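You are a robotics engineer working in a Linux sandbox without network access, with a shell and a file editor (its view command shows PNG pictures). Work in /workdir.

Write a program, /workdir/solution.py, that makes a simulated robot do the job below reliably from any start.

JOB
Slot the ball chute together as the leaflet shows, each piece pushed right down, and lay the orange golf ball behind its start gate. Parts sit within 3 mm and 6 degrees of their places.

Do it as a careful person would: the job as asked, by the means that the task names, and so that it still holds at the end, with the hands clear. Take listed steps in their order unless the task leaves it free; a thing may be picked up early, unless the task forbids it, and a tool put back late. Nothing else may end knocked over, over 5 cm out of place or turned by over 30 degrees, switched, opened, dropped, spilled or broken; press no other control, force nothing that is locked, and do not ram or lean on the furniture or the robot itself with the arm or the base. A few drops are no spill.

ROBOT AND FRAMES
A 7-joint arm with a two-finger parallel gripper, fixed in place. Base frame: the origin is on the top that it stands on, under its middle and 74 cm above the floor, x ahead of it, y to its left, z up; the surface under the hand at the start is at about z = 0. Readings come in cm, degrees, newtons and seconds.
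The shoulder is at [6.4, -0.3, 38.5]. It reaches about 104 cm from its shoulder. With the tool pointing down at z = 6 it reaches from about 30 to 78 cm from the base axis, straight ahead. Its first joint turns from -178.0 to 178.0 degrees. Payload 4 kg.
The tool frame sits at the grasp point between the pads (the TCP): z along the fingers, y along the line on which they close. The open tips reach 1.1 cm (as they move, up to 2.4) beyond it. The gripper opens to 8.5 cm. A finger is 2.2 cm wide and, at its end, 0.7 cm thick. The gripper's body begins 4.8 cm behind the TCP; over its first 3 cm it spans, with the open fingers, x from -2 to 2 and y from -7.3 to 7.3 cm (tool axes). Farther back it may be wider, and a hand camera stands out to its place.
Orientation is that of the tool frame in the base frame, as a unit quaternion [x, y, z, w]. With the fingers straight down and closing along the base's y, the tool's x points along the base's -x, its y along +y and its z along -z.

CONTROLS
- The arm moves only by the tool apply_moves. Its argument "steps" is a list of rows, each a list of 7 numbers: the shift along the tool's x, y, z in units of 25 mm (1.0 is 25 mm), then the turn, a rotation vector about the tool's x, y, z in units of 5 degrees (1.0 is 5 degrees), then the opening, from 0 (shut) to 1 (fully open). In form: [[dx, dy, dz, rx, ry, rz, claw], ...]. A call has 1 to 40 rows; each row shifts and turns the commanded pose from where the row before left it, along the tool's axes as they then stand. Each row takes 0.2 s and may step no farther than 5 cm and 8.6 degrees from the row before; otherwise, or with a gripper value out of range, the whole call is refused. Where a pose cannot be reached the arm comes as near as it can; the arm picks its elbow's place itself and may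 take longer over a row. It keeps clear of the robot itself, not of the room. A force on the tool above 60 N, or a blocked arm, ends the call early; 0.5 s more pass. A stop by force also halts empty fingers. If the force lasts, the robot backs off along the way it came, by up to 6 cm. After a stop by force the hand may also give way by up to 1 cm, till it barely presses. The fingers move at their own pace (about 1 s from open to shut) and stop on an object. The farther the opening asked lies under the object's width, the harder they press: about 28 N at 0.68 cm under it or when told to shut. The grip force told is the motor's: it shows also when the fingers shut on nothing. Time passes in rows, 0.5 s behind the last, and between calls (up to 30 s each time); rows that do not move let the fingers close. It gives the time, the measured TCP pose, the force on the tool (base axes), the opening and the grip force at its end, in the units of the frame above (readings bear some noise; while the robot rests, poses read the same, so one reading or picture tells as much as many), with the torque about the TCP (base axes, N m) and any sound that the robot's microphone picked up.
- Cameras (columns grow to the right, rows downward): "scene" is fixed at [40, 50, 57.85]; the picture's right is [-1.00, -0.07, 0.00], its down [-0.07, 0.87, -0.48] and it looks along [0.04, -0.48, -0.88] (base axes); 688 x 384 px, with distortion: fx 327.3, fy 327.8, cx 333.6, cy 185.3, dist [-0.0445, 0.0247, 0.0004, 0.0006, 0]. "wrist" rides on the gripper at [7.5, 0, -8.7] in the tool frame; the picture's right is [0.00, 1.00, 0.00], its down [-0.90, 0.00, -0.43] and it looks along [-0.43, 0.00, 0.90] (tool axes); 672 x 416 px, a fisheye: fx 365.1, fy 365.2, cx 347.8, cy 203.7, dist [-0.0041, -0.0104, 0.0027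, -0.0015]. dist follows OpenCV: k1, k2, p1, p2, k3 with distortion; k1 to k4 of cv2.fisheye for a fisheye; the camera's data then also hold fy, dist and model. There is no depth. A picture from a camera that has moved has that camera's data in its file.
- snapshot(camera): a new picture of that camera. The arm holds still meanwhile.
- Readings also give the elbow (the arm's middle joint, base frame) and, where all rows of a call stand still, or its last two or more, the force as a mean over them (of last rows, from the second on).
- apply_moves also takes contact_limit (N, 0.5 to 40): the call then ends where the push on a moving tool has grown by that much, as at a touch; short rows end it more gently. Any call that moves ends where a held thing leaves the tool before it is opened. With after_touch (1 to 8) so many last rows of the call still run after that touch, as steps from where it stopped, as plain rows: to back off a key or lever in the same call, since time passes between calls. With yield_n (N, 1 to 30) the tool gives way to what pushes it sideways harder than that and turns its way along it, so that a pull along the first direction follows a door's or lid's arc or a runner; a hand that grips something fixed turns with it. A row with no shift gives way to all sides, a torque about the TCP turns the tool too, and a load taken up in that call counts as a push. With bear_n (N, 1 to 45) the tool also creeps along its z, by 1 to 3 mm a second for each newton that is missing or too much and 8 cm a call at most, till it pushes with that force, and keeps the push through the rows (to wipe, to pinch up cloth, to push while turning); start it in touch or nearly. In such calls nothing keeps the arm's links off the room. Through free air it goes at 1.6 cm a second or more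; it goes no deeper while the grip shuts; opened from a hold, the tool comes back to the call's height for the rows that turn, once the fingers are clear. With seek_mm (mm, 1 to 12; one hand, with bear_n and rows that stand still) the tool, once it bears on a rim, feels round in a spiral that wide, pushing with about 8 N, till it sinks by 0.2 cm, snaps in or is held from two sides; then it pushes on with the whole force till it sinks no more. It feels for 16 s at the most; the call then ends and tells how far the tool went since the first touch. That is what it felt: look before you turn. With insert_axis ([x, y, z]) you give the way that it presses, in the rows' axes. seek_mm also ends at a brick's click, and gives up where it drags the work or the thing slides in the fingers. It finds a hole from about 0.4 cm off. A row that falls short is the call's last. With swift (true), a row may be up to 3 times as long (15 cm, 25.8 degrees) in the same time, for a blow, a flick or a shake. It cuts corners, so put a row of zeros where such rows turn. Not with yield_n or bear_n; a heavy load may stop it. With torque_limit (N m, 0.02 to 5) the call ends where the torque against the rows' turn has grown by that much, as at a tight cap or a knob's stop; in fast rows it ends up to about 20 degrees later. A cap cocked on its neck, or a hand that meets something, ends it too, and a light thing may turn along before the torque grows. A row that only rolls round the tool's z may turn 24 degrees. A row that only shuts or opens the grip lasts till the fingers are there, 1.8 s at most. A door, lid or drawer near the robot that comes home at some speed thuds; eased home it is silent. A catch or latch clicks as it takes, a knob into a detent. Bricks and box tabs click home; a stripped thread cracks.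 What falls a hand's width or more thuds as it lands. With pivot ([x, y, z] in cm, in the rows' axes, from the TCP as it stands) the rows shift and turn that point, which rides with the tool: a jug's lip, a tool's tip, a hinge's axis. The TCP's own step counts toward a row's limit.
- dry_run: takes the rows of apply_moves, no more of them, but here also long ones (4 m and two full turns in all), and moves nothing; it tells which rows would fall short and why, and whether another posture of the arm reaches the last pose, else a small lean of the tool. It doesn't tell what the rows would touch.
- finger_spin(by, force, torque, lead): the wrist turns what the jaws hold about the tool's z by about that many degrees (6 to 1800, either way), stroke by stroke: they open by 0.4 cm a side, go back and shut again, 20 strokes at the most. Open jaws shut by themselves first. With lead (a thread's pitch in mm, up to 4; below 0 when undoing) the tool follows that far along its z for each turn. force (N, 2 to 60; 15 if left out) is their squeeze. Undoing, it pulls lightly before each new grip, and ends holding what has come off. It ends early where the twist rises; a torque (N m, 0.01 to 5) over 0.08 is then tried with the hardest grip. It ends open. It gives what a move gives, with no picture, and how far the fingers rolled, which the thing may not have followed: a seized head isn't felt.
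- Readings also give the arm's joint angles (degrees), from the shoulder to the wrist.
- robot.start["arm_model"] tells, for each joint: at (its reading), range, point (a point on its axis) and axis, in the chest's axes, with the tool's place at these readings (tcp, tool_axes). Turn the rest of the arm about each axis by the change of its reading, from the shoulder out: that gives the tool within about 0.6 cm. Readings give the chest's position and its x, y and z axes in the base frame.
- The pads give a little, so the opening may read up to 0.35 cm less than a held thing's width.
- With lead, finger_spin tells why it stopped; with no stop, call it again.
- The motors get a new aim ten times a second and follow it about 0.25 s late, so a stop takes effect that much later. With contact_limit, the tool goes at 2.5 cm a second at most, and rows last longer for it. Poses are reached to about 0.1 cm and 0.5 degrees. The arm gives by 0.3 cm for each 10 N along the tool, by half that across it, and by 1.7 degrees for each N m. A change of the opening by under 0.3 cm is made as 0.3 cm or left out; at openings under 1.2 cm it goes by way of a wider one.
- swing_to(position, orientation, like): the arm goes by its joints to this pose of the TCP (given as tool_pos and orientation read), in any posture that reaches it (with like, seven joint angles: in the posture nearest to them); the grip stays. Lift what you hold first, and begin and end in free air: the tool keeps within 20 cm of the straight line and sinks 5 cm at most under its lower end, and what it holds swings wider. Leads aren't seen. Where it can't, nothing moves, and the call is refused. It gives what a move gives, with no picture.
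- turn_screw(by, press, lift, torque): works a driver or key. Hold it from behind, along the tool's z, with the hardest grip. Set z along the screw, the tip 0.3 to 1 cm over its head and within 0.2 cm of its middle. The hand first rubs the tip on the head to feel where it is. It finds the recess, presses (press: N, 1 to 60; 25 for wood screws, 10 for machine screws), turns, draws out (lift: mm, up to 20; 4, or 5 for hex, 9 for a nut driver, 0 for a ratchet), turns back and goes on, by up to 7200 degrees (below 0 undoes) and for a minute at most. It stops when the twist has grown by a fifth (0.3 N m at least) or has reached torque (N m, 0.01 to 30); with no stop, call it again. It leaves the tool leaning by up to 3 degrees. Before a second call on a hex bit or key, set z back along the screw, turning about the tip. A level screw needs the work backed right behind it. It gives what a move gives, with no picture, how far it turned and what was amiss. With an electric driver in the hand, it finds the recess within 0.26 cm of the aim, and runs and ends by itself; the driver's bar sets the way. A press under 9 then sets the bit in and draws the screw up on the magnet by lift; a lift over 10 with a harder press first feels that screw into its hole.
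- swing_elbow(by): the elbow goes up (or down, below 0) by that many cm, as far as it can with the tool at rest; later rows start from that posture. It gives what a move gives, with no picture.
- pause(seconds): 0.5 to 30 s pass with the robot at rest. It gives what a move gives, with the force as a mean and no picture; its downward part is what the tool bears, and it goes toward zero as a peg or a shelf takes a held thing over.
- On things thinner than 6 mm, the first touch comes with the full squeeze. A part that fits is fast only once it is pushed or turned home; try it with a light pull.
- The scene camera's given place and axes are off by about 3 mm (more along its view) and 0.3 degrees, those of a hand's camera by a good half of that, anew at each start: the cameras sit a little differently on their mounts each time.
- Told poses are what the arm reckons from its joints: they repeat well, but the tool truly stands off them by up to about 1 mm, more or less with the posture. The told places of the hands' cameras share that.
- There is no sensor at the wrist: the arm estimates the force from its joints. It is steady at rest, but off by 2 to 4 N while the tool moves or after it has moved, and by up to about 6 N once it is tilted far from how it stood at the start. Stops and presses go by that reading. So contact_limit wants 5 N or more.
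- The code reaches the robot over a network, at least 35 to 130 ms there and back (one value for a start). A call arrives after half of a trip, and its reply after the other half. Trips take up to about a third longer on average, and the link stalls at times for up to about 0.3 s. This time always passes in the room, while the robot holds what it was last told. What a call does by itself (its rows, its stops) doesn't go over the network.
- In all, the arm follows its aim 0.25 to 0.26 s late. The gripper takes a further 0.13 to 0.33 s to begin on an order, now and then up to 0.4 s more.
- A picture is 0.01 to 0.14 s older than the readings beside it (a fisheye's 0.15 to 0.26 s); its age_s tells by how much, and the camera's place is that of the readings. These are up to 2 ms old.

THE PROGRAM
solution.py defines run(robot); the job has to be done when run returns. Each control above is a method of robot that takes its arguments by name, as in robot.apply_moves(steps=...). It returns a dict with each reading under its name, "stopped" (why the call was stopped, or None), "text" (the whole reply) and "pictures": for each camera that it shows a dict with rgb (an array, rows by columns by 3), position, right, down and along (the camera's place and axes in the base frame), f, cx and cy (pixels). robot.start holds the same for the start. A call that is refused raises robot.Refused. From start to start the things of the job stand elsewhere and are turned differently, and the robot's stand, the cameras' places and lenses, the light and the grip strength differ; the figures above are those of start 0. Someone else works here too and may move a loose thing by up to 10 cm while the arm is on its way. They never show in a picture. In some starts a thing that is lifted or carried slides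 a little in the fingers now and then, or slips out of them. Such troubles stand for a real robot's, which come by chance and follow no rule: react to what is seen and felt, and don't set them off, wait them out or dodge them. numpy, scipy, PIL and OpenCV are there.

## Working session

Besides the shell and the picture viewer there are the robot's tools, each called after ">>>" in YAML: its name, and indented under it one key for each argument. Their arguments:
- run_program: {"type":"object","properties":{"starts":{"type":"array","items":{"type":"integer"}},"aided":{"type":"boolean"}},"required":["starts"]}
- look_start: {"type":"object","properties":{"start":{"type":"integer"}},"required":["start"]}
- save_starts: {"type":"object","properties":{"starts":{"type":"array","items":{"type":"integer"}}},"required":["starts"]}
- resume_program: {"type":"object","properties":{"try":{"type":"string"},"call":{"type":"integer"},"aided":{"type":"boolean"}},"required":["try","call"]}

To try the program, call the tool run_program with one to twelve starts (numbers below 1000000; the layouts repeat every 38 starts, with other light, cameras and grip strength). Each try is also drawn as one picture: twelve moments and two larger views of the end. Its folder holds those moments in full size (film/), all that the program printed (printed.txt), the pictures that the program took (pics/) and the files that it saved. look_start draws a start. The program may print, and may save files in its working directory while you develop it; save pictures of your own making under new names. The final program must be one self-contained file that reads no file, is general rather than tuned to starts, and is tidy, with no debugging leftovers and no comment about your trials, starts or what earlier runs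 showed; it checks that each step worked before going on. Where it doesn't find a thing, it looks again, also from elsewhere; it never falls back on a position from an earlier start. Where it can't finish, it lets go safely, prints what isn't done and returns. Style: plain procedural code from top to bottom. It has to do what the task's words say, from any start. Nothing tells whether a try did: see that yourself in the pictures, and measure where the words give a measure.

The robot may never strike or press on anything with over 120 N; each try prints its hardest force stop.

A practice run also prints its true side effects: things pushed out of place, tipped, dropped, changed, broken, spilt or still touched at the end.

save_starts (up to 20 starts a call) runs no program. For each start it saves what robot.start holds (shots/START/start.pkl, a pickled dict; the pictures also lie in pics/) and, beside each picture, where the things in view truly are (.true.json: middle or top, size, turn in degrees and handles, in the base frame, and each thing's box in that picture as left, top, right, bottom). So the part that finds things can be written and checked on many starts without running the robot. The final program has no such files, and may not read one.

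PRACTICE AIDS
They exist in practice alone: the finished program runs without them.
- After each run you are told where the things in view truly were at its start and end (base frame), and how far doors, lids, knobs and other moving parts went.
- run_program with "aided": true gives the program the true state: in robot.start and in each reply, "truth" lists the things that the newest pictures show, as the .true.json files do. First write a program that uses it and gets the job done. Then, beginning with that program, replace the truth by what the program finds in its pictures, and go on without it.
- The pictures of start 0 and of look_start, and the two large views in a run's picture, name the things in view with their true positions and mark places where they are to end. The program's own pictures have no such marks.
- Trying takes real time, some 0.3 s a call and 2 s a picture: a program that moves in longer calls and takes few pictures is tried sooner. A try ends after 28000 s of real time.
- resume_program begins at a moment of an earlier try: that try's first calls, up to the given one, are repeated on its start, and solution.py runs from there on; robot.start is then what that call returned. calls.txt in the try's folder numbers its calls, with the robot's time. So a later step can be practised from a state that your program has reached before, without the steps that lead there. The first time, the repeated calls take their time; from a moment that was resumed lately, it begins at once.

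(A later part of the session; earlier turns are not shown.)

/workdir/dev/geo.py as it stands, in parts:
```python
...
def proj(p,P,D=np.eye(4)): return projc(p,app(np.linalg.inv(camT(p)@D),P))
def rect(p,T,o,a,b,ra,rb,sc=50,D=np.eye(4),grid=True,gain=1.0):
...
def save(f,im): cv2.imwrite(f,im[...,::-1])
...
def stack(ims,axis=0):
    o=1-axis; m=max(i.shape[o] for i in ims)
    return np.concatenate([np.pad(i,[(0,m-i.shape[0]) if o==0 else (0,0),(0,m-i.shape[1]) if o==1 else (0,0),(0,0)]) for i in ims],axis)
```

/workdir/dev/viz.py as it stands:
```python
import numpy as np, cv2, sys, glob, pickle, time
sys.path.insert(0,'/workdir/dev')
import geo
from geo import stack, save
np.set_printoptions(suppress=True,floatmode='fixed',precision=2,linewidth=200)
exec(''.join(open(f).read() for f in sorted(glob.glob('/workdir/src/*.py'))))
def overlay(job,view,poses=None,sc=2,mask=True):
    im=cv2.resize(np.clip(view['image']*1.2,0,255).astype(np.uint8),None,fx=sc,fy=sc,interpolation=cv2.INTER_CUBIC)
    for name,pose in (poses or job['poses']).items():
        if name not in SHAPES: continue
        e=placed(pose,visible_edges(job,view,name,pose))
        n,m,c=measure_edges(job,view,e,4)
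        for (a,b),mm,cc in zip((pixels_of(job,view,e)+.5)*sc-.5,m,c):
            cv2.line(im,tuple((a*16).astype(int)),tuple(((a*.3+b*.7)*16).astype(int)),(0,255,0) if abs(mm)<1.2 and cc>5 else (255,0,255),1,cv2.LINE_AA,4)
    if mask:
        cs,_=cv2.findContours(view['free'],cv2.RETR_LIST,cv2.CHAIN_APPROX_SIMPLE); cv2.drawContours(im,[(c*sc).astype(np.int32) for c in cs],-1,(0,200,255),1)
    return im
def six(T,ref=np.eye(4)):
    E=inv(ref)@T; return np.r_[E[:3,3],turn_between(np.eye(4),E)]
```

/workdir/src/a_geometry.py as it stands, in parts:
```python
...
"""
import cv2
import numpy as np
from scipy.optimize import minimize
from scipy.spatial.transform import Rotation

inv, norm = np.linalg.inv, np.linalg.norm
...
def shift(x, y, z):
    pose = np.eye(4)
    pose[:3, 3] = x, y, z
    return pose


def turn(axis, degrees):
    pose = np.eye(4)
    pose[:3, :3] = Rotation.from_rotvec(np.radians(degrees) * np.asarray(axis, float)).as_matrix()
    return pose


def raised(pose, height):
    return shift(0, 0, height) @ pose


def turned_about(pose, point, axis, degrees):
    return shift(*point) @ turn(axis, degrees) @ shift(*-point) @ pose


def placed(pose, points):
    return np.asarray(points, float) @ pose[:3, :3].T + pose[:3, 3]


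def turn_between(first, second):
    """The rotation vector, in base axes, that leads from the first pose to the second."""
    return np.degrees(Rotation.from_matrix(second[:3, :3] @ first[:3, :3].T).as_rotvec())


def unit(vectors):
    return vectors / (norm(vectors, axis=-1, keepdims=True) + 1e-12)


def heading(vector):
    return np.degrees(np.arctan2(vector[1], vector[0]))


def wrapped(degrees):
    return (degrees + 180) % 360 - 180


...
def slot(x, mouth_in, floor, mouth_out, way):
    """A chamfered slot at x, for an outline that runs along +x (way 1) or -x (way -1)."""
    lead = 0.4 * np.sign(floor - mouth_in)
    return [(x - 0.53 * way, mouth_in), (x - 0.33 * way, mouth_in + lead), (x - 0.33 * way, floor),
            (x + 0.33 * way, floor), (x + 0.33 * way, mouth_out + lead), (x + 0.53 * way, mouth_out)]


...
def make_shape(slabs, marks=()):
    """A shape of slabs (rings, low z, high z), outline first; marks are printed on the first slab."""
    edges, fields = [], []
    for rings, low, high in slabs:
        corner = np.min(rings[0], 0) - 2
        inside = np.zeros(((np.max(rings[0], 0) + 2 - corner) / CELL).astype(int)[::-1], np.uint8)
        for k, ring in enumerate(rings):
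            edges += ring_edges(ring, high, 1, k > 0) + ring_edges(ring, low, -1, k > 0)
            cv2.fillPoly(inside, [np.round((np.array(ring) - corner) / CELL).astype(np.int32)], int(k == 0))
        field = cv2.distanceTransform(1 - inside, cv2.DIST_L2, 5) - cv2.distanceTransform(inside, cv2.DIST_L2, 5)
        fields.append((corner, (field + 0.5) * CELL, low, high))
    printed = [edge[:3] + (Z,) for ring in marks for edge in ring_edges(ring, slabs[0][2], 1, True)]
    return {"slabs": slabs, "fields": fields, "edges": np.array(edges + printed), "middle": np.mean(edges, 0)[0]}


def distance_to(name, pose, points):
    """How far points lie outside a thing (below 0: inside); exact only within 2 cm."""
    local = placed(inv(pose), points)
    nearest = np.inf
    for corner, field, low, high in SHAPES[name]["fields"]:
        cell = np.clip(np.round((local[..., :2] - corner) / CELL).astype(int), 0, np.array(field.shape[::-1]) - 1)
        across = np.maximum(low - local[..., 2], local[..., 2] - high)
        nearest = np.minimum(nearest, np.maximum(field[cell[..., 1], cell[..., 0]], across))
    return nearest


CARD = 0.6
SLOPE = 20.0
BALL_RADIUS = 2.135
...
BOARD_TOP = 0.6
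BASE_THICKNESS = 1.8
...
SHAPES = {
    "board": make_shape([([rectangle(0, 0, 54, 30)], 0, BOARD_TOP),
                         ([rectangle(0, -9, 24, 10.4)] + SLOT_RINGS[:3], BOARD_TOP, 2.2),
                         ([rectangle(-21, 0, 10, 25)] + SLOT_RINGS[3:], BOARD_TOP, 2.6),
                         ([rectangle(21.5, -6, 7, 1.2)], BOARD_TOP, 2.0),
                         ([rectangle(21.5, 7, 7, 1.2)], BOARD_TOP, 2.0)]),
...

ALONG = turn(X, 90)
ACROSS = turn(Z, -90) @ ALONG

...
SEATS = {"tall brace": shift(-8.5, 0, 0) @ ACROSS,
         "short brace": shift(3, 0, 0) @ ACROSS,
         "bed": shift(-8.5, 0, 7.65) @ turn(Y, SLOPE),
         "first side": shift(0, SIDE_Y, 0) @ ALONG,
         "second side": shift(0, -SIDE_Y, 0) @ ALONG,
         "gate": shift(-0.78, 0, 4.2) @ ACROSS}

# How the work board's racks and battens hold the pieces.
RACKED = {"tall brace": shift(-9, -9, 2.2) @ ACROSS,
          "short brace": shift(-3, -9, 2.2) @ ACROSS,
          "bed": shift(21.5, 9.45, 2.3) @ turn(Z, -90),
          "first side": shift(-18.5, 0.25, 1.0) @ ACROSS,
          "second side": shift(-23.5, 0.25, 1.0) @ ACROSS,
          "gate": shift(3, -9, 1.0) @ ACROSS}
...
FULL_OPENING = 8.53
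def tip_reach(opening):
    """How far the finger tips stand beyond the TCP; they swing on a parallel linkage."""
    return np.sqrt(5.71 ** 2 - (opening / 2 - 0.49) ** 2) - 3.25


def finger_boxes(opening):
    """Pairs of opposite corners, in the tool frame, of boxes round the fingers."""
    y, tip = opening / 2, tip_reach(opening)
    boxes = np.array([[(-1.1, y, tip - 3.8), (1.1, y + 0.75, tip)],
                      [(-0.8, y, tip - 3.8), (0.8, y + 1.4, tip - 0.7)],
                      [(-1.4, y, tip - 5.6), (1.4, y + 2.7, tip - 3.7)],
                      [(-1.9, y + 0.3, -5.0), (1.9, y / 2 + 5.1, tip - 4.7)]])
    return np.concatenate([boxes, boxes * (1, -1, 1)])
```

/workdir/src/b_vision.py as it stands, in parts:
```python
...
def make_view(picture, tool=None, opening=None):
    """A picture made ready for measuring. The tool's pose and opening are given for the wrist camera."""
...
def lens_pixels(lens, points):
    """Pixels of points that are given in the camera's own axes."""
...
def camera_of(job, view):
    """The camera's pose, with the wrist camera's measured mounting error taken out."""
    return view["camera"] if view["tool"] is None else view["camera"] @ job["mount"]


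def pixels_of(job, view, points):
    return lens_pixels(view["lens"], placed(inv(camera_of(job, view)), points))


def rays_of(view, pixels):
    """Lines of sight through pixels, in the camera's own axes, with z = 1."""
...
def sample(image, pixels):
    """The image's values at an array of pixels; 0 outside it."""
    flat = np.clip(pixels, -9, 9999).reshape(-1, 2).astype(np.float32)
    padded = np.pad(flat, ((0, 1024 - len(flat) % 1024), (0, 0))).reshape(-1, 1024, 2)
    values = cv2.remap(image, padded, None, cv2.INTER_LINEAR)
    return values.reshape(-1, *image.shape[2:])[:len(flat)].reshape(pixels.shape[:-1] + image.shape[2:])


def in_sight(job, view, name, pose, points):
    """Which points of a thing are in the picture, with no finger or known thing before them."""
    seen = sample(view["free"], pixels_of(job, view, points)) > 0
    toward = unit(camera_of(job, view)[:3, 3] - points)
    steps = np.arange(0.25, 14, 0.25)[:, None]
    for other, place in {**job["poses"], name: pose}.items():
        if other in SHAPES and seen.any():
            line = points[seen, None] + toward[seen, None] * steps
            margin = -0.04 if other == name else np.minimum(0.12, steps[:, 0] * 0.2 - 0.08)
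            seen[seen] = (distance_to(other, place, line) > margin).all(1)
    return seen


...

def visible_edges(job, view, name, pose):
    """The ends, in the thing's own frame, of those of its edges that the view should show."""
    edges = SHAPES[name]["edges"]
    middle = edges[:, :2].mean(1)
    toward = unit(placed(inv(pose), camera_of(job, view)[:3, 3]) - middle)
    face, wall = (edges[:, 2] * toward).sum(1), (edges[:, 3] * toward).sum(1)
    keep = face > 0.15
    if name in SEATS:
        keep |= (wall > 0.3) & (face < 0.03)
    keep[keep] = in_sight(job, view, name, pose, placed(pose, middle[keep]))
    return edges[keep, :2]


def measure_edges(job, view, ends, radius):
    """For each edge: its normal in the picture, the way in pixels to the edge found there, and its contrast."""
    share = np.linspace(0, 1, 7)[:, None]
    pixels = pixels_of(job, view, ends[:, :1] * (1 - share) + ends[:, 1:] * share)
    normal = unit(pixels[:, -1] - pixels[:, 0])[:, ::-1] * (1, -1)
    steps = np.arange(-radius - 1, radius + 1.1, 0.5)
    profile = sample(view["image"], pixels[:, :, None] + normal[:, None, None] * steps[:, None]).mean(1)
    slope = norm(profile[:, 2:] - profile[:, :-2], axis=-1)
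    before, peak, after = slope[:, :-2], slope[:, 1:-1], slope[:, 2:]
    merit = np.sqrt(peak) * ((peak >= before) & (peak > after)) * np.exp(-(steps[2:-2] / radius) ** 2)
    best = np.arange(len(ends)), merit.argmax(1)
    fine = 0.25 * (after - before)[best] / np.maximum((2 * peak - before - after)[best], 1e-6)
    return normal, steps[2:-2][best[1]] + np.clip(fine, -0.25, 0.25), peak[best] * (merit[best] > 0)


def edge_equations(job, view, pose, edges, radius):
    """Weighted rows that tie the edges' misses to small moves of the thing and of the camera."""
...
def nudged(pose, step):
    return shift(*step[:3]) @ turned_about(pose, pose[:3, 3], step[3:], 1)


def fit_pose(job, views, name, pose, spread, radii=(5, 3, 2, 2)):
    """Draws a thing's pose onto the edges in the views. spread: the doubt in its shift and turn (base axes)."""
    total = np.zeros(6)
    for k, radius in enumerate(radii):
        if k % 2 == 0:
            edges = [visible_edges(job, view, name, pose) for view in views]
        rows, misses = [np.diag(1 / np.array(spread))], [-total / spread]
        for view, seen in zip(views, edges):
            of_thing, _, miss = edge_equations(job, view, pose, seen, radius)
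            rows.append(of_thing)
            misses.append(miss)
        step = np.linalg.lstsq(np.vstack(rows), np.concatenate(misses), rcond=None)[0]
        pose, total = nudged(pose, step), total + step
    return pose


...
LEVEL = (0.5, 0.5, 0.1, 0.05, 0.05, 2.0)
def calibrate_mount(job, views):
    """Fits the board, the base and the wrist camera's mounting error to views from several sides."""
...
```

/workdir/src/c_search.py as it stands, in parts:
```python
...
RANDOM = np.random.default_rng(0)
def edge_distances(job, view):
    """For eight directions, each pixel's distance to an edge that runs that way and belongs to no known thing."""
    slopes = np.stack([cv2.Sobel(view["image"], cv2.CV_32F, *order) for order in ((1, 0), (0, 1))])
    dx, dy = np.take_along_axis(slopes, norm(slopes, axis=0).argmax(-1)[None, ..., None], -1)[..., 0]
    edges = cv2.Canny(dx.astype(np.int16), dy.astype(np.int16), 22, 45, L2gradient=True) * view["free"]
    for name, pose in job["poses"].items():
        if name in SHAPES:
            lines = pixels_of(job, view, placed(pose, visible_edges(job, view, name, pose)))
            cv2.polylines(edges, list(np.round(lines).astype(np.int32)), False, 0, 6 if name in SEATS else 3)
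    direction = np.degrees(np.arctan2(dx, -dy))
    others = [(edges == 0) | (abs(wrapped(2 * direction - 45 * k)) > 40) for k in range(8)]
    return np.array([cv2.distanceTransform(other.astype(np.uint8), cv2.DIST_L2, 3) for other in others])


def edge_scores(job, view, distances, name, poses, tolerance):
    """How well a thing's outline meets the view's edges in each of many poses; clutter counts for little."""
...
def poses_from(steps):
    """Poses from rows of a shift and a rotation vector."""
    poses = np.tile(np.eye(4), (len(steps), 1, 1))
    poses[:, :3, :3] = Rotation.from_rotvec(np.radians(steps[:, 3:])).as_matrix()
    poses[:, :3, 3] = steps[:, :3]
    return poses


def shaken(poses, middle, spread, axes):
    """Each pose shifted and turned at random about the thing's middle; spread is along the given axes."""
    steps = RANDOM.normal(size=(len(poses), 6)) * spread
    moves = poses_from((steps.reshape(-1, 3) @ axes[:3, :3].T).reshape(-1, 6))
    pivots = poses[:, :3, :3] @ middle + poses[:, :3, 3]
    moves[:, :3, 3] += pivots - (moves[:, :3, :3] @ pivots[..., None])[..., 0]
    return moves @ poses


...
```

>>> run_program:
  starts: [24]
  aided: true

```text
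start 24: the program ran to its end; ended at 33 s after 20 calls; force stops 0; side effects: none; picture: runs/012_start24/film.png
truly, at the start (base frame, cm): tall brace middle [54.4, 12.0, 6.8], turned 135.0 degrees; short brace middle [58.7, 16.3, 3.2], turned 135.0 degrees; chute bed middle [69.7, 39.9, 2.3], turned -45.0 degrees; chute side middle [37.8, 8.1, 6.3], turned -45.0 degrees; chute side middle [41.4, 11.7, 6.3], turned -45.0 degrees; start gate middle [62.9, 20.5, 3.9], turned 135.0 degrees; orange golf ball middle [67.2, 24.7, 4.0], turned 45.0 degrees; chute base middle [50.6, 28.6, 1.5], turned 45.0 degrees; ball chute leaflet middle [32.1, 43.0, 13.3], turned 52.0 degrees; chute work board middle [54.5, 24.7, 1.3], turned 45.0 degrees
truly, at the end (base frame, cm): tall brace middle [54.4, 12.0, 6.8], turned 135.0 degrees; short brace middle [58.7, 16.3, 3.2], turned 135.0 degrees; chute bed middle [69.7, 39.9, 2.3], turned -45.0 degrees; chute side middle [37.8, 8.1, 6.3], turned -45.0 degrees; chute side middle [41.4, 11.7, 6.3], turned -45.0 degrees; start gate middle [62.9, 20.5, 3.9], turned 135.0 degrees; orange golf ball middle [67.2, 24.7, 4.0], turned 45.0 degrees; green long-sleeved shirt middle [26.0, -5.0, 2.6], its own corners (two of the hem, then the upper outer ends) [[29.7, -7.8, 0.3], [26.9, -11.3, 0.1], [19.9, -7.5, 1.6], [23.0, 3.2, 0.4]], the middle of its top edge [16.7, -9.5, 0.2], 17% lying open
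[ 40.00 -50.00  57.85] [ 0.20  0.92 -0.35] [ 47.09 -16.98  39.37]
 err [-0.03 -0.03 -0.00] [ 0.11  0.03  0.19] [21.8, 18.6, 6.3, 92.0, -2.1, 69.7, 40.6] [-1.3, 0.3, -0.9]
 err [ 0.04 -0.03  0.01] [ 0.06 -0.09 -0.04] [22.7, 16.9, 34.7, 94.2, -10.4, 72.1, -54.0] [-1.0, 0.1, -1.4]
 err [ 0.05 -0.04 -0.01] [ 0.22 -0.14  0.17] [19.0, 28.6, 66.0, 86.7, -26.1, 81.6, -144.1] [1.0, 2.0, -1.8]
grip 8.51 0.0 [1.0, 2.0, -1.7] 12.6
 err [ 0.01 -0.05 -0.02] [ 0.02  0.03 -0.31] [6.0, 22.0, 42.1, 86.2, -15.1, 77.3, -64.5] [-0.2, 0.8, -0.6]
 err [ 0.02  0.03 -0.01] [-0.13 -0.10 -0.05] [-6.0, 20.2, 23.9, 85.3, -8.2, 76.6, 18.6] [-0.8, 0.3, -0.1]
 err [-0.02  0.03 -0.05] [ 0.05 -0.25 -0.10] [-18.7, 19.4, 5.3, 85.0, -1.5, 75.7, 102.1] [-0.9, 1.4, 0.5]
grip 8.51 0.0 [-0.9, 1.4, 0.5] 23.9
 err [ 0.00  0.03 -0.04] [ 0.05 -0.25  0.06] [-18.6, 19.4, 5.4, 85.0, -1.5, 75.7, 101.9] [-0.9, 1.4, 0.4]
grip 4.19 0.1 [-0.9, 1.3, 0.4] 27.7
 err [ 0.00  0.03 -0.04] [ 0.05 -0.25  0.06] [-18.6, 19.4, 5.4, 85.0, -1.5, 75.7, 101.9] [-0.9, 1.4, 0.5]
grip 0.64 0.1 [-0.9, 1.4, 0.4] 31.5
```

```bash
cd /workdir && python - <<'EOF'
from dev.viz import *
V=pickle.load(open('runs/012_start24/views.pkl','rb'))
ims=[geo.rect(p,T,(0,0,0),(1,0,0) if i==0 else (0,1,0),(0,0,-1),(-13,13) if i==0 else (-9,9),(-4,28),24,gain=1.3) for i,(p,T,o) in enumerate(V)]
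ims=[(255*(i/255)**.6).astype(np.uint8) for i in ims]
save('/tmp/a.png',stack(ims,1))
EOF
```

```text
(no output)
```

View /tmp/a.png

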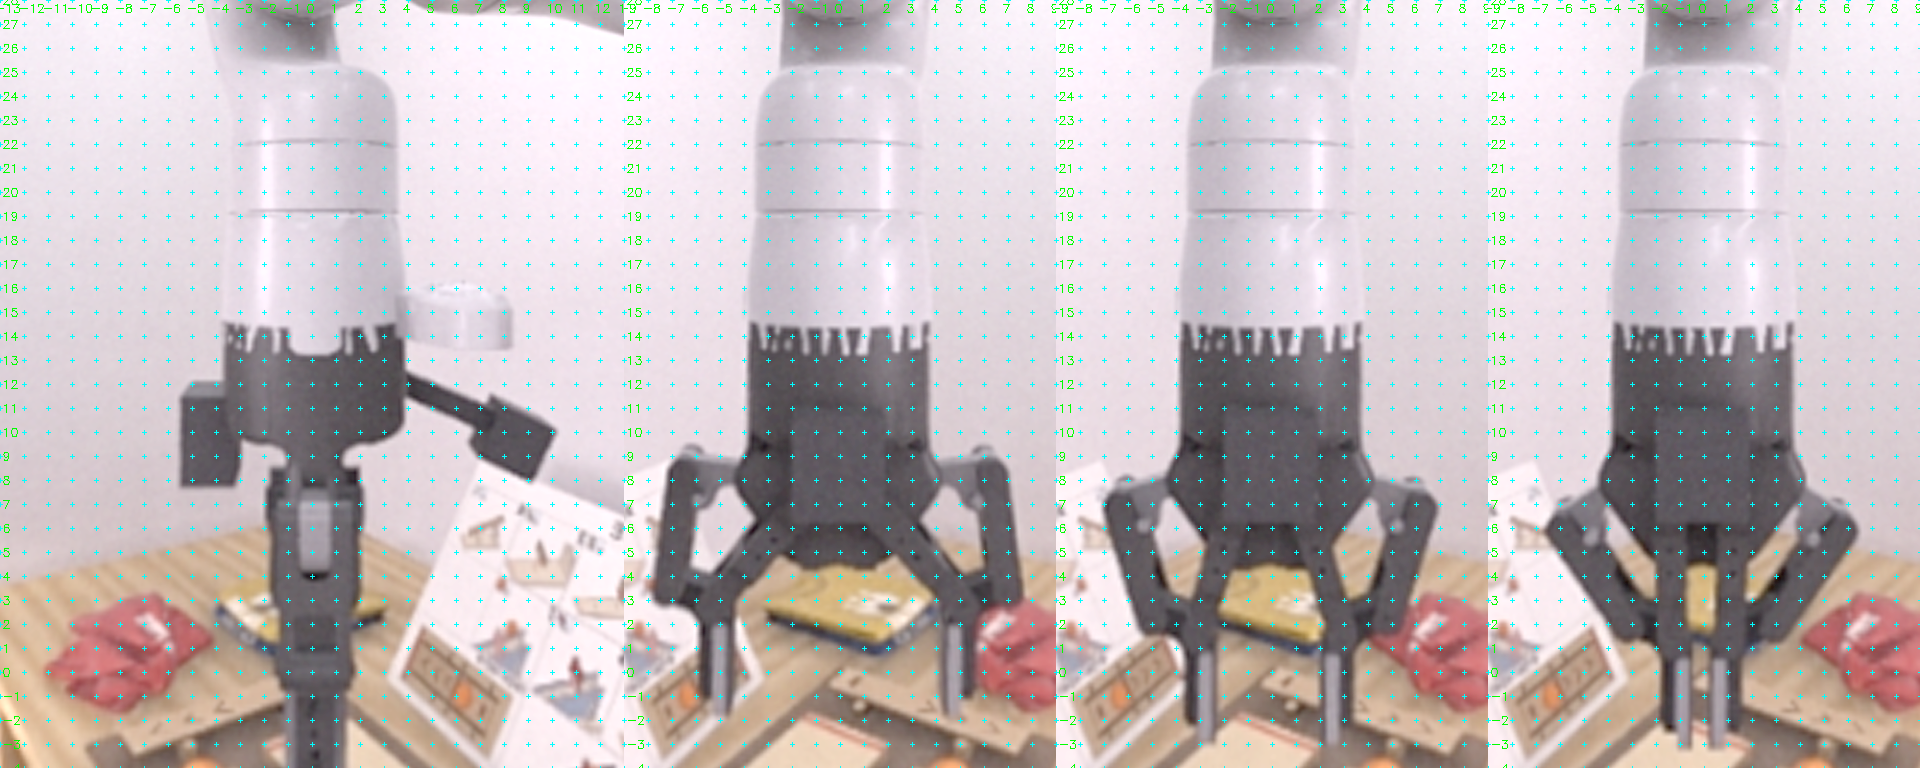

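```bash
cd /workdir && cat >> dev/viz.py <<'EOF'
import json
def true_board(n):
    tr=[t for c in('scene','wrist') for t in json.load(open(f'/workdir/shots/{n%38}/pics/000_{c}.true.json'))['things'] if t['name']=='chute bed'][0]
    return shift(*tr['centre'][:2],0)@turn(Z,tr['yaw']+90)@shift(-21.5,0,0)
EOF
python - <<'EOF'
from dev.viz import *
out=[]
for n in range(38):
    B=true_board(n); bed=B@RACKED['bed']
    res=[]
    for gx,pitch in ((6,0),(6,30),(4,30),(4,45)):
        for roll in range(0,40):
            T=bed@shift(gx,0,0)@turn(Y,-pitch)@turn(X,180+roll)@shift(0,0,-1.4)
            if norm(T[:3,3]-30.95*T[:3,2]-[6,0,38.5])<72: break
        res.append(roll)
    out.append((res,n,placed(inv(B),[6,0,0])[:2],round(heading(B[:3,0]))))
for o in sorted(out,key=lambda o:o[0]): print(o)
EOF
```

```text
([0, 0, 0, 0], 0, array([-46.81,  21.78]), 45)
([0, 0, 0, 0], 2, array([-46.00,  25.00]), 90)
([0, 0, 0, 0], 3, array([-46.00,  20.00]), 90)
([0, 0, 0, 0], 4, array([-46.81,  21.78]), 45)
([0, 0, 0, 0], 6, array([-46.81,  21.78]), 45)
([0, 0, 0, 0], 7, array([-46.81,  21.78]), 45)
([0, 0, 0, 0], 10, array([-41.00,  25.00]), 90)
([0, 0, 0, 0], 12, array([-46.00,  20.00]), 90)
([0, 0, 0, 0], 13, array([-46.81,  21.78]), 45)
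([0, 0, 0, 0], 16, array([-41.00,  25.00]), 90)
([0, 0, 0, 0], 18, array([-41.00,  25.00]), 90)
([0, 0, 0, 0], 19, array([-46.00,  20.00]), 90)
([0, 0, 0, 0], 20, array([-46.00,  20.00]), 90)
([0, 0, 0, 0], 22, array([-46.00,  25.00]), 90)
([0, 0, 0, 0], 29, array([-41.00,  25.00]), 90)
([0, 0, 0, 0], 30, array([-46.81,  21.78]), 45)
([0, 0, 0, 0], 31, array([-46.00,  20.00]), 90)
([0, 0, 0, 0], 33, array([-46.00,  20.00]), 90)
([0, 0, 0, 0], 34, array([-46.81,  21.78]), 45)
([3, 2, 3, 6], 17, array([-51.00,  15.00]), 90)
([3, 2, 3, 6], 27, array([-51.00,  15.00]), 90)
([5, 2, 2, 4], 8, array([-51.00,  20.00]), 90)
([5, 2, 2, 4], 15, array([-51.00,  20.00]), 90)
([5, 2, 2, 4], 23, array([-51.00,  20.00]), 90)
([5, 4, 4, 7], 24, array([-51.76,  16.83]), 45)
([5, 4, 4, 7], 28, array([-51.76,  16.83]), 45)
([7, 3, 2, 4], 1, array([-51.00,  25.00]), 90)
([7, 3, 2, 4], 9, array([-51.00,  25.00]), 90)
([7, 3, 2, 4], 11, array([-51.00,  25.00]), 90)
([7, 3, 2, 4], 32, array([-51.00,  25.00]), 90)
([14, 11, 11, 14], 14, array([-56.00,  20.00]), 90)
([14, 11, 11, 14], 21, array([-56.00,  20.00]), 90)
([14, 11, 11, 14], 37, array([-56.00,  20.00]), 90)
([16, 13, 13, 14], 5, array([-56.71,  21.78]), 45)
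([16, 13, 13, 14], 26, array([-56.71,  21.78]), 45)
([16, 13, 13, 14], 35, array([-56.71,  21.78]), 45)
([16, 13, 13, 14], 36, array([-56.71,  21.78]), 45)
([16, 13, 13, 15], 25, array([-56.78,  21.71]), 45)
```

```bash
cd /workdir && python - <<'EOF'
from dev.viz import *
import glob
rows=[]
for n in range(38):
    s=pickle.load(open(f'shots/{n}/start.pkl','rb')); B=true_board(n)
    for c in ('scene','wrist'):
        p=s['pictures'][c]
        uv=geo.proj(p,placed(B,[[9,-9,4.05]]))[0]
        d=norm(placed(B,[9,-9,4.05])-p['position']); r=p['f']*2.135/d*.75
        if not(20<uv[0]<650 and 20<uv[1]<360): continue
        yy,xx=np.mgrid[:p['rgb'].shape[0],:p['rgb'].shape[1]]
        hsv=cv2.cvtColor(p['rgb'].astype(np.float32)/255,cv2.COLOR_RGB2HSV)
        m=np.hypot(xx-uv[0],yy-uv[1])<r
        t=geo.proj(p,placed(B,[[0,-17.5,0]]))[0].astype(int)
        if n%2==0: print(n,c,np.percentile(hsv[m],[10,50,90],axis=0).T.ravel(),hsv[np.clip(t[1],0,380),np.clip(t[0],0,670)])
print(s['pictures']['wrist']['position'],s['pictures']['wrist']['right'].tolist() if hasattr(s['pictures']['wrist']['right'],'tolist') else s['pictures']['wrist']['right'])
EOF
ls runs/010_start13/pics | tail -12
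```

```text
0 scene [20.75 22.73 23.40  0.68  0.81  0.84  0.57  0.69  0.78] [27.17  0.30  0.69]
2 scene [20.00 21.92 22.86  0.62  0.80  0.83  0.58  0.76  0.87] [24.92  0.33  0.77]
4 scene [20.87 22.60 23.46  0.69  0.80  0.83  0.63  0.74  0.82] [27.46  0.32  0.72]
4 wrist [20.51 22.98 24.41  0.58  0.75  0.81  0.73  0.87  0.97] [351.43   0.13   0.22]
6 scene [21.37 22.60 23.00  0.69  0.79  0.82  0.65  0.76  0.84] [26.44  0.30  0.77]
6 wrist [19.66 22.03 22.72  0.68  0.81  0.84  0.63  0.74  0.83] [27.69  0.36  0.70]
8 scene [20.13 20.90 23.08  0.69  0.81  0.84  0.90  0.97  1.00] [23.78  0.44  1.00]
8 wrist [19.78 22.27 23.60  0.67  0.82  0.86  0.56  0.78  0.90] [24.55  0.32  0.80]
10 scene [24.69 29.80 33.09  0.50  0.71  0.78  0.97  1.00  1.00] [44.35  0.18  1.00]
10 wrist [22.01 24.15 25.33  0.59  0.80  0.84  0.69  0.87  0.95] [28.93  0.25  0.88]
12 scene [21.62 22.84 23.67  0.70  0.81  0.85  0.74  0.82  0.89] [23.48  0.35  0.78]
14 scene [23.05 24.21 24.97  0.67  0.80  0.84  0.76  0.86  0.91] [29.12  0.33  0.80]
16 scene [20.82 22.77 23.76  0.69  0.80  0.83  0.59  0.67  0.72] [26.40  0.32  0.62]
16 wrist [20.58 23.24 24.37  0.63  0.79  0.84  0.62  0.88  0.97] [27.00  0.29  0.80]
18 scene [20.84 22.56 23.37  0.67  0.77  0.80  0.62  0.69  0.77] [26.09  0.28  0.65]
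18 wrist [18.26 21.40 23.03  0.62  0.76  0.83  0.65  0.90  0.96] [23.00  0.29  0.80]
20 scene [20.10 22.21 23.52  0.64  0.75  0.81  0.67  0.73  0.80] [27.27  0.31  0.70]
20 wrist [20.50 24.34 25.37  0.58  0.73  0.77  0.67  0.79  0.85] [31.67  0.19  0.73]
22 scene [18.44 21.41 22.33  0.62  0.76  0.80  0.55  0.63  0.71] [23.41  0.26  0.62]
22 wrist [18.42 22.44 23.62  0.58  0.76  0.80  0.57  0.70  0.80] [24.88  0.24  0.66]
24 scene [19.50 20.54 21.70  0.69  0.73  0.78  0.57  0.73  0.82] [26.32  0.36  0.62]
24 wrist [19.68 22.30 23.26  0.69  0.82  0.87  0.49  0.61  0.72] [27.86  0.35  0.62]
26 scene [17.95 21.00 21.59  0.57  0.69  0.78  0.48  0.58  0.80] [30.00  0.35  0.70]
26 wrist [20.46 23.16 24.20  0.64  0.79  0.83  0.64  0.83  0.92] [29.03  0.31  0.80]
28 scene [19.44 21.97 22.56  0.70  0.83  0.85  0.58  0.66  0.73] [26.00  0.37  0.63]
30 scene [21.82 23.22 26.16  0.65  0.79  0.82  0.84  0.97  1.00] [27.07  0.33  0.99]
30 wrist [20.00 21.91 24.29  0.66  0.80  0.85  0.62  0.94  1.00] [24.15  0.35  0.93]
32 scene [21.97 23.79 24.52  0.52  0.72  0.79  0.85  0.93  0.98] [26.25  0.28  0.89]
34 scene [21.13 22.95 23.61  0.63  0.75  0.79  0.73  0.79  0.88] [25.20  0.26  0.75]
36 scene [22.37 23.56 24.37  0.66  0.80  0.83  0.67  0.82  0.87] [26.90  0.28  0.81]
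[-20.32  44.24  40.46] [-0.0015, 1.0, 0.0009]
134_wrist.json
134_wrist.png
149_wrist.json
149_wrist.png
165_wrist.json
165_wrist.png
179_wrist.json
179_wrist.png
195_wrist.json
195_wrist.png
212_wrist.json
212_wrist.png
```

```bash
cd /workdir && python - <<'EOF'
s=open('src/a_geometry.py').read()
s=s.replace('''    local = placed(inv(pose), points)
    nearest = np.inf
''','''    local = placed(inv(pose), points)
    if name == "ball":
        return norm(local, axis=-1) - BALL_RADIUS
    nearest = np.inf
''')
s=s.replace('''# How the work board's racks and battens hold the pieces.''','''BALL_SEAT = shift(-3.2, 0, 8.31)

# How the work board's racks and battens hold the pieces.''').replace('''@ ACROSS}

BALL_SEAT''','''@ ACROSS}
BALL_SEAT''')
i=s.index("def finger_boxes")
s=s[:i]+'''def finger_boxes(opening):
    """Pairs of opposite corners, in the tool frame, of boxes round the fingers."""
    y, tip = opening / 2, tip_reach(opening)
    boxes = np.array([[(-1.1, y, tip - 3.8), (1.1, y + 0.75, tip)],
                      [(-0.8, y, tip - 3.8), (0.8, y + 1.4, tip - 0.7)],
                      [(-1.5, y, tip - 5.6), (1.5, y + 2.9, tip - 3.7)],
                      [(-1.9, y + 0.3, -5.0), (1.9, y / 2 + 5.1, tip - 4.7)]])
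    return np.concatenate([boxes, boxes * (1, -1, 1)])


# The palm, the wrist and the housings and cameras on it.
BODY_BOXES = np.array([[(-2, -7.3, -9.5), (2, 7.3, -4.8)], [(-3.9, -3.9, -36), (3.9, 3.9, -9.3)],
                       [(-5.7, -2.2, -12.5), (-3, 2.2, -8)], [(4, -2, -12.5), (10.4, 2, -8.2)],
                       [(4, -4.6, -16.5), (8.5, 4.6, -13.5)]])


def box_points(box, spacing):
    ticks = [np.linspace(low, high, int(np.ceil(abs(high - low) / spacing)) + 1) for low, high in box.T]
    grid = np.stack(np.meshgrid(*ticks), -1).reshape(-1, 3)
    return grid[np.isclose(grid[:, None], box).any((1, 2))]


@functools.cache
def hand_points(opening):
    """Points on the hand in the tool frame, and the room that each should have; the tips may touch."""
    spacings = (0.6, 0.8, 1.2, 1.6) * 2
    points = np.vstack([box_points(*pair) for pair in zip(finger_boxes(opening), spacings)]
                       + [box_points(box, 2.2) for box in BODY_BOXES])
    return points, np.minimum(0.1 * (tip_reach(opening) - points[:, 2]) - 0.08, 1.0)


'''
s=s.replace('import cv2\n','import functools\n\nimport cv2\n').replace('from scipy.optimize import minimize\n','')
s=s.replace('''"middle": np.mean(edges, 0)[0]}''','''
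            "middle": np.append(np.min(slabs[0][0][0], 0) + np.max(slabs[0][0][0], 0), 0) / 2}''').replace("printed), \n","printed),\n")
s=s.replace('''ALONG = turn(X, 90)
''','''
def middle_of(name, pose):
    return pose[:3, 3] if name == "ball" else placed(pose, SHAPES[name]["middle"])


def points_of(name):
    if name == "ball":
        return BALL_RADIUS * unit(box_points(np.array([(-1, -1, -1), (1, 1, 1)]), 0.7))
    return SHAPES[name]["edges"][:, :2].reshape(-1, 3)


ALONG = turn(X, 90)
''')
open('src/a_geometry.py','w').write(s)

s=open('src/b_vision.py').read()
s=s.replace("if other in SHAPES and seen.any():","if seen.any():")
i=s.index("def visible_edges"); j=s.index("def measure_edges")
s=s[:i]+'''def ball_outline(eye):
    """The ball's outline, as short edges, for an eye at that place from its middle."""
    share = BALL_RADIUS / max(norm(eye), 3)
    rim = Rotation.from_rotvec(np.linspace(0, 2 * np.pi, 49)[:, None] * unit(eye)).apply(unit(np.cross(eye, (1, 2, 0.1))))
    rim = BALL_RADIUS * (np.sqrt(1 - share ** 2) * rim + share * unit(eye))
    return np.stack([rim[:-1], rim[1:]], 1)


def visible_edges(job, view, name, pose):
    """The ends, in the thing's own frame, of those of its edges that the view should show."""
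    eye = placed(inv(pose), camera_of(job, view)[:3, 3])
    if name == "ball":
        edges = ball_outline(eye)
    else:
        edges = SHAPES[name]["edges"]
        toward = unit(eye - edges[:, 0])
        face, wall = (edges[:, 2] * toward).sum(1), (edges[:, 3] * toward).sum(1)
        edges = edges[(face > 0.15) | ((name in SEATS) & (wall > 0.3) & (face < 0.03)), :2]
    return edges[in_sight(job, view, name, pose, placed(pose, edges.mean(1)))]


'''+s[j:]
i=s.index("def fit_pose"); j=s.index("LEVEL =")
s=s[:i]+'''def fit_pose(job, views, name, pose, spread, axes=np.eye(4), radii=(6, 4, 3, 2, 2)):
    """Draws a thing's pose onto the edges in the views. spread: the doubt in its shift and turn along the axes."""
    prior, total = np.kron(np.eye(2), axes[:3, :3].T) / np.array(spread)[:, None], np.zeros(6)
    for k, radius in enumerate(radii):
        if k % 2 == 0:
            edges = [visible_edges(job, view, name, pose) for view in views]
        rows, misses = [prior], [-prior @ total]
        for view, seen in zip(views, edges):
            of_thing, _, miss = edge_equations(job, view, pose, seen, radius)
            rows.append(of_thing)
            misses.append(miss)
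        step = np.linalg.lstsq(np.vstack(rows), np.concatenate(misses), rcond=None)[0]
        pose, total = nudged(pose, step), total + step
    return pose


def edges_found(job, views, name, pose):
    """For each edge that the views should show, whether there is one just where this pose puts it."""
    found = []
    for view in views:
        _, miss, contrast = measure_edges(job, view, placed(pose, visible_edges(job, view, name, pose)), 4)
        found += list((abs(miss) < 1.2) & (contrast > 5))
    return found


def support(job, views, name, pose):
    found = edges_found(job, views, name, pose)
    return sum(found) / max(len(found), 12)


FREE = (1.0, 1.0, 1.0, 8.0, 8.0, 8.0)
'''+s[j:]
open('src/b_vision.py','w').write(s)

s=open('src/c_search.py').read()
s=s.replace('''        if name in SHAPES:
            lines = pixels_of(job, view, placed(pose, visible_edges(job, view, name, pose)))
            cv2.polylines(edges, list(np.round(lines).astype(np.int32)), False, 0, 6 if name in SEATS else 3)
''','''        lines = pixels_of(job, view, placed(pose, visible_edges(job, view, name, pose)))
        cv2.polylines(edges, list(np.round(lines).astype(np.int32)), False, 0, 6 if name in SEATS else 3)
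''')
i=s.index("def shaken")
s=s[:i]+'''def shaken(poses, pivot, spread, axes):
    """Each pose shifted and turned at random about a point of the thing; spread is along the given axes."""
    steps = RANDOM.normal(size=(len(poses), 6)) * spread
    moves = poses_from((steps.reshape(-1, 3) @ axes[:3, :3].T).reshape(-1, 6))
    pivots = poses[:, :3, :3] @ pivot + poses[:, :3, 3]
    moves[:, :3, 3] += pivots - (moves[:, :3, :3] @ pivots[..., None])[..., 0]
    return moves @ poses


def climb(rate, guesses, pivot, spread, axes):
    """Improves the most promising guesses in ever finer steps; rate(poses, fineness) scores them. Best first."""
    poses, scores = guesses, rate(guesses, 1.5)
    for share, size in ((1, 1.2), (0.7, 0.9), (0.4, 0.7), (0.2, 0.5), (0.1, 0.35), (0.05, 0.25), (0, 0.15), (0, 0.1)):
        poses = poses[np.argsort(-scores)[:12 + int(share * len(guesses) / 250)]]
        trials = shaken(np.repeat(poses, 40, 0), pivot, size * np.array(spread), axes)
        trials[::40] = poses
        scores = rate(trials, size).reshape(-1, 40)
        poses, scores = trials[40 * np.arange(len(poses)) + scores.argmax(1)], scores.max(1)
    return poses[np.argsort(-scores)]


def search_poses(job, views, name, guesses, spread, axes=np.eye(4)):
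    distances = [edge_distances(job, view) for view in views]

    def rate(poses, tolerance):
        return sum(edge_scores(job, *pair, name, poses, tolerance) for pair in zip(views, distances))

    return climb(rate, guesses, SHAPES[name]["middle"], spread, axes)


def best_fit(job, views, name, poses, spread, axes=np.eye(4)):
    """Fits each of the poses and gives the one that most edges bear out."""
    fitted = [fit_pose(job, views, name, pose, spread, axes) for pose in poses]
    return max(fitted, key=lambda pose: sum(found - 0.45 for found in edges_found(job, views, name, pose)))


def find_level(job, views, name, centre, radius):
    """Searches for a thing that stands level at the centre's height, within the radius round it."""
    count = 20000 + int(25 * radius ** 2)
    guesses = poses_from(RANDOM.uniform(-1, 1, (count, 6)) * (radius, radius, 0, 0, 0, 180) + (*centre, 0, 0, 0))
    return best_fit(job, views, name, search_poses(job, views, name, guesses, (0.7, 0.7, 0, 0, 0, 2.5)), LEVEL)


def find_piece(job, views, name, centre):
    """Searches round the centre for a piece that lies or leans anyhow."""
    count = 200000
    tilt = np.where(RANDOM.random(count) < 0.4, RANDOM.normal(0, 8, count), RANDOM.uniform(0, 90, count))
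    angles = [RANDOM.uniform(0, 360, count), tilt + RANDOM.choice((0, 180), count), RANDOM.uniform(0, 360, count)]
    guesses = np.tile(np.eye(4), (count, 1, 1))
    guesses[:, :3, :3] = Rotation.from_euler("zxz", np.transpose(angles), degrees=True).as_matrix()
    guesses[:, :2, 3] = centre[:2] + RANDOM.normal(0, 10, (count, 2)) - guesses[:, :2, :3] @ SHAPES[name]["middle"]
    ground = RANDOM.choice((0.4, 2.3, 4, 6), count, p=(0.45, 0.45, 0.06, 0.04))
    guesses[:, 2, 3] = ground - (guesses[:, 2, :3] @ points_of(name)[::9].T).min(1)
    return best_fit(job, views, name, search_poses(job, views, name, guesses, (0.6, 0.6, 0.4, 7, 7, 5)), FREE)


def find_ball(job, views, centre):
    """Tries each orange patch as the ball, at the distance that its size tells."""
    guesses = [shift(*centre)]
    for view in views:
        hue, saturation, value = cv2.split(cv2.cvtColor(view["image"], cv2.COLOR_RGB2HSV))
        orange = ((hue > 12) & (hue < 37) & (saturation > 0.62) & (value > 50)).astype(np.uint8)
        for patch in cv2.findContours(orange, cv2.RETR_EXTERNAL, cv2.CHAIN_APPROX_NONE)[0]:
            rim = patch[sample(view["free"], patch) > 0]
            if cv2.contourArea(patch) > 150 and len(rim) > 25:
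                rays = unit(rays_of(view, rim))
                cones = np.linalg.pinv(RANDOM.choice(rays, (200, 3))).sum(2)
                angles = np.arccos(np.clip(rays @ unit(cones).T, -1, 1))
                widths = np.arccos(np.clip(1 / norm(cones, axis=1), 0, 0.9999))
                best = (abs(angles - widths) < 0.003).sum(0).argmax()
                guesses.append(shift(*placed(camera_of(job, view), unit(cones[best]) * BALL_RADIUS / np.sin(widths[best]))))
    return best_fit(job, views, "ball", guesses, (1, 1, 1, 0.01, 0.01, 0.01))


# ---------------------------------------------------------------- how a thing sits in the fingers

def flute_image(view, blur):
    """The fine pattern down the picture's columns, with the shading taken out."""
    light = np.log(view["image"].mean(2) + 20)
    return cv2.GaussianBlur(light, (1, 0), 0, sigmaY=blur) - cv2.GaussianBlur(light, (1, 0), 0, sigmaY=3 + 2 * blur)


def rim_points(job, view, name, pose):
    """Points across a pinched piece's cut edge, in its own frame, for each picture row that shows that edge."""
    ring = np.array(SHAPES[name]["slabs"][0][0][0])
    line = np.vstack([np.linspace(a, b, int(norm(b - a) / 0.02) + 1) for a, b in zip(ring, np.roll(ring, -1, 0))])
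    line = np.column_stack([line, np.zeros(len(line))])
    toward = unit(placed(inv(pose), camera_of(job, view)[:3, 3]) - line)
    sight = line[:, None] + toward[:, None] * np.arange(0.3, 12, 0.1)[:, None]
    line = line[(distance_to(name, np.eye(4), sight) > 0).all(1)]
    rows, first = np.unique(np.round(pixels_of(job, view, placed(pose, line))[:, 1]), return_index=True)
    line = line[first[(rows > 0) & (rows < len(view["image"]))][4:-4]]
    return (line[:, None] + np.linspace(-0.22, 0.22, 5)[:, None] * Z).reshape(-1, 3)


def match_flutes(job, view, held):
    """Follows a pinched piece, which the camera sees edge on, by the pattern of its corrugated edge."""
    before = held["first view"]
    points = rim_points(job, before, held["name"], before["tool"] @ held["first place"])

    def patterns(shown, places, size):
        local = (inv(camera_of(job, shown)) @ shown["tool"] @ places).astype(np.float32)
        some = points[::1 if size < 0.5 else 3].astype(np.float32)
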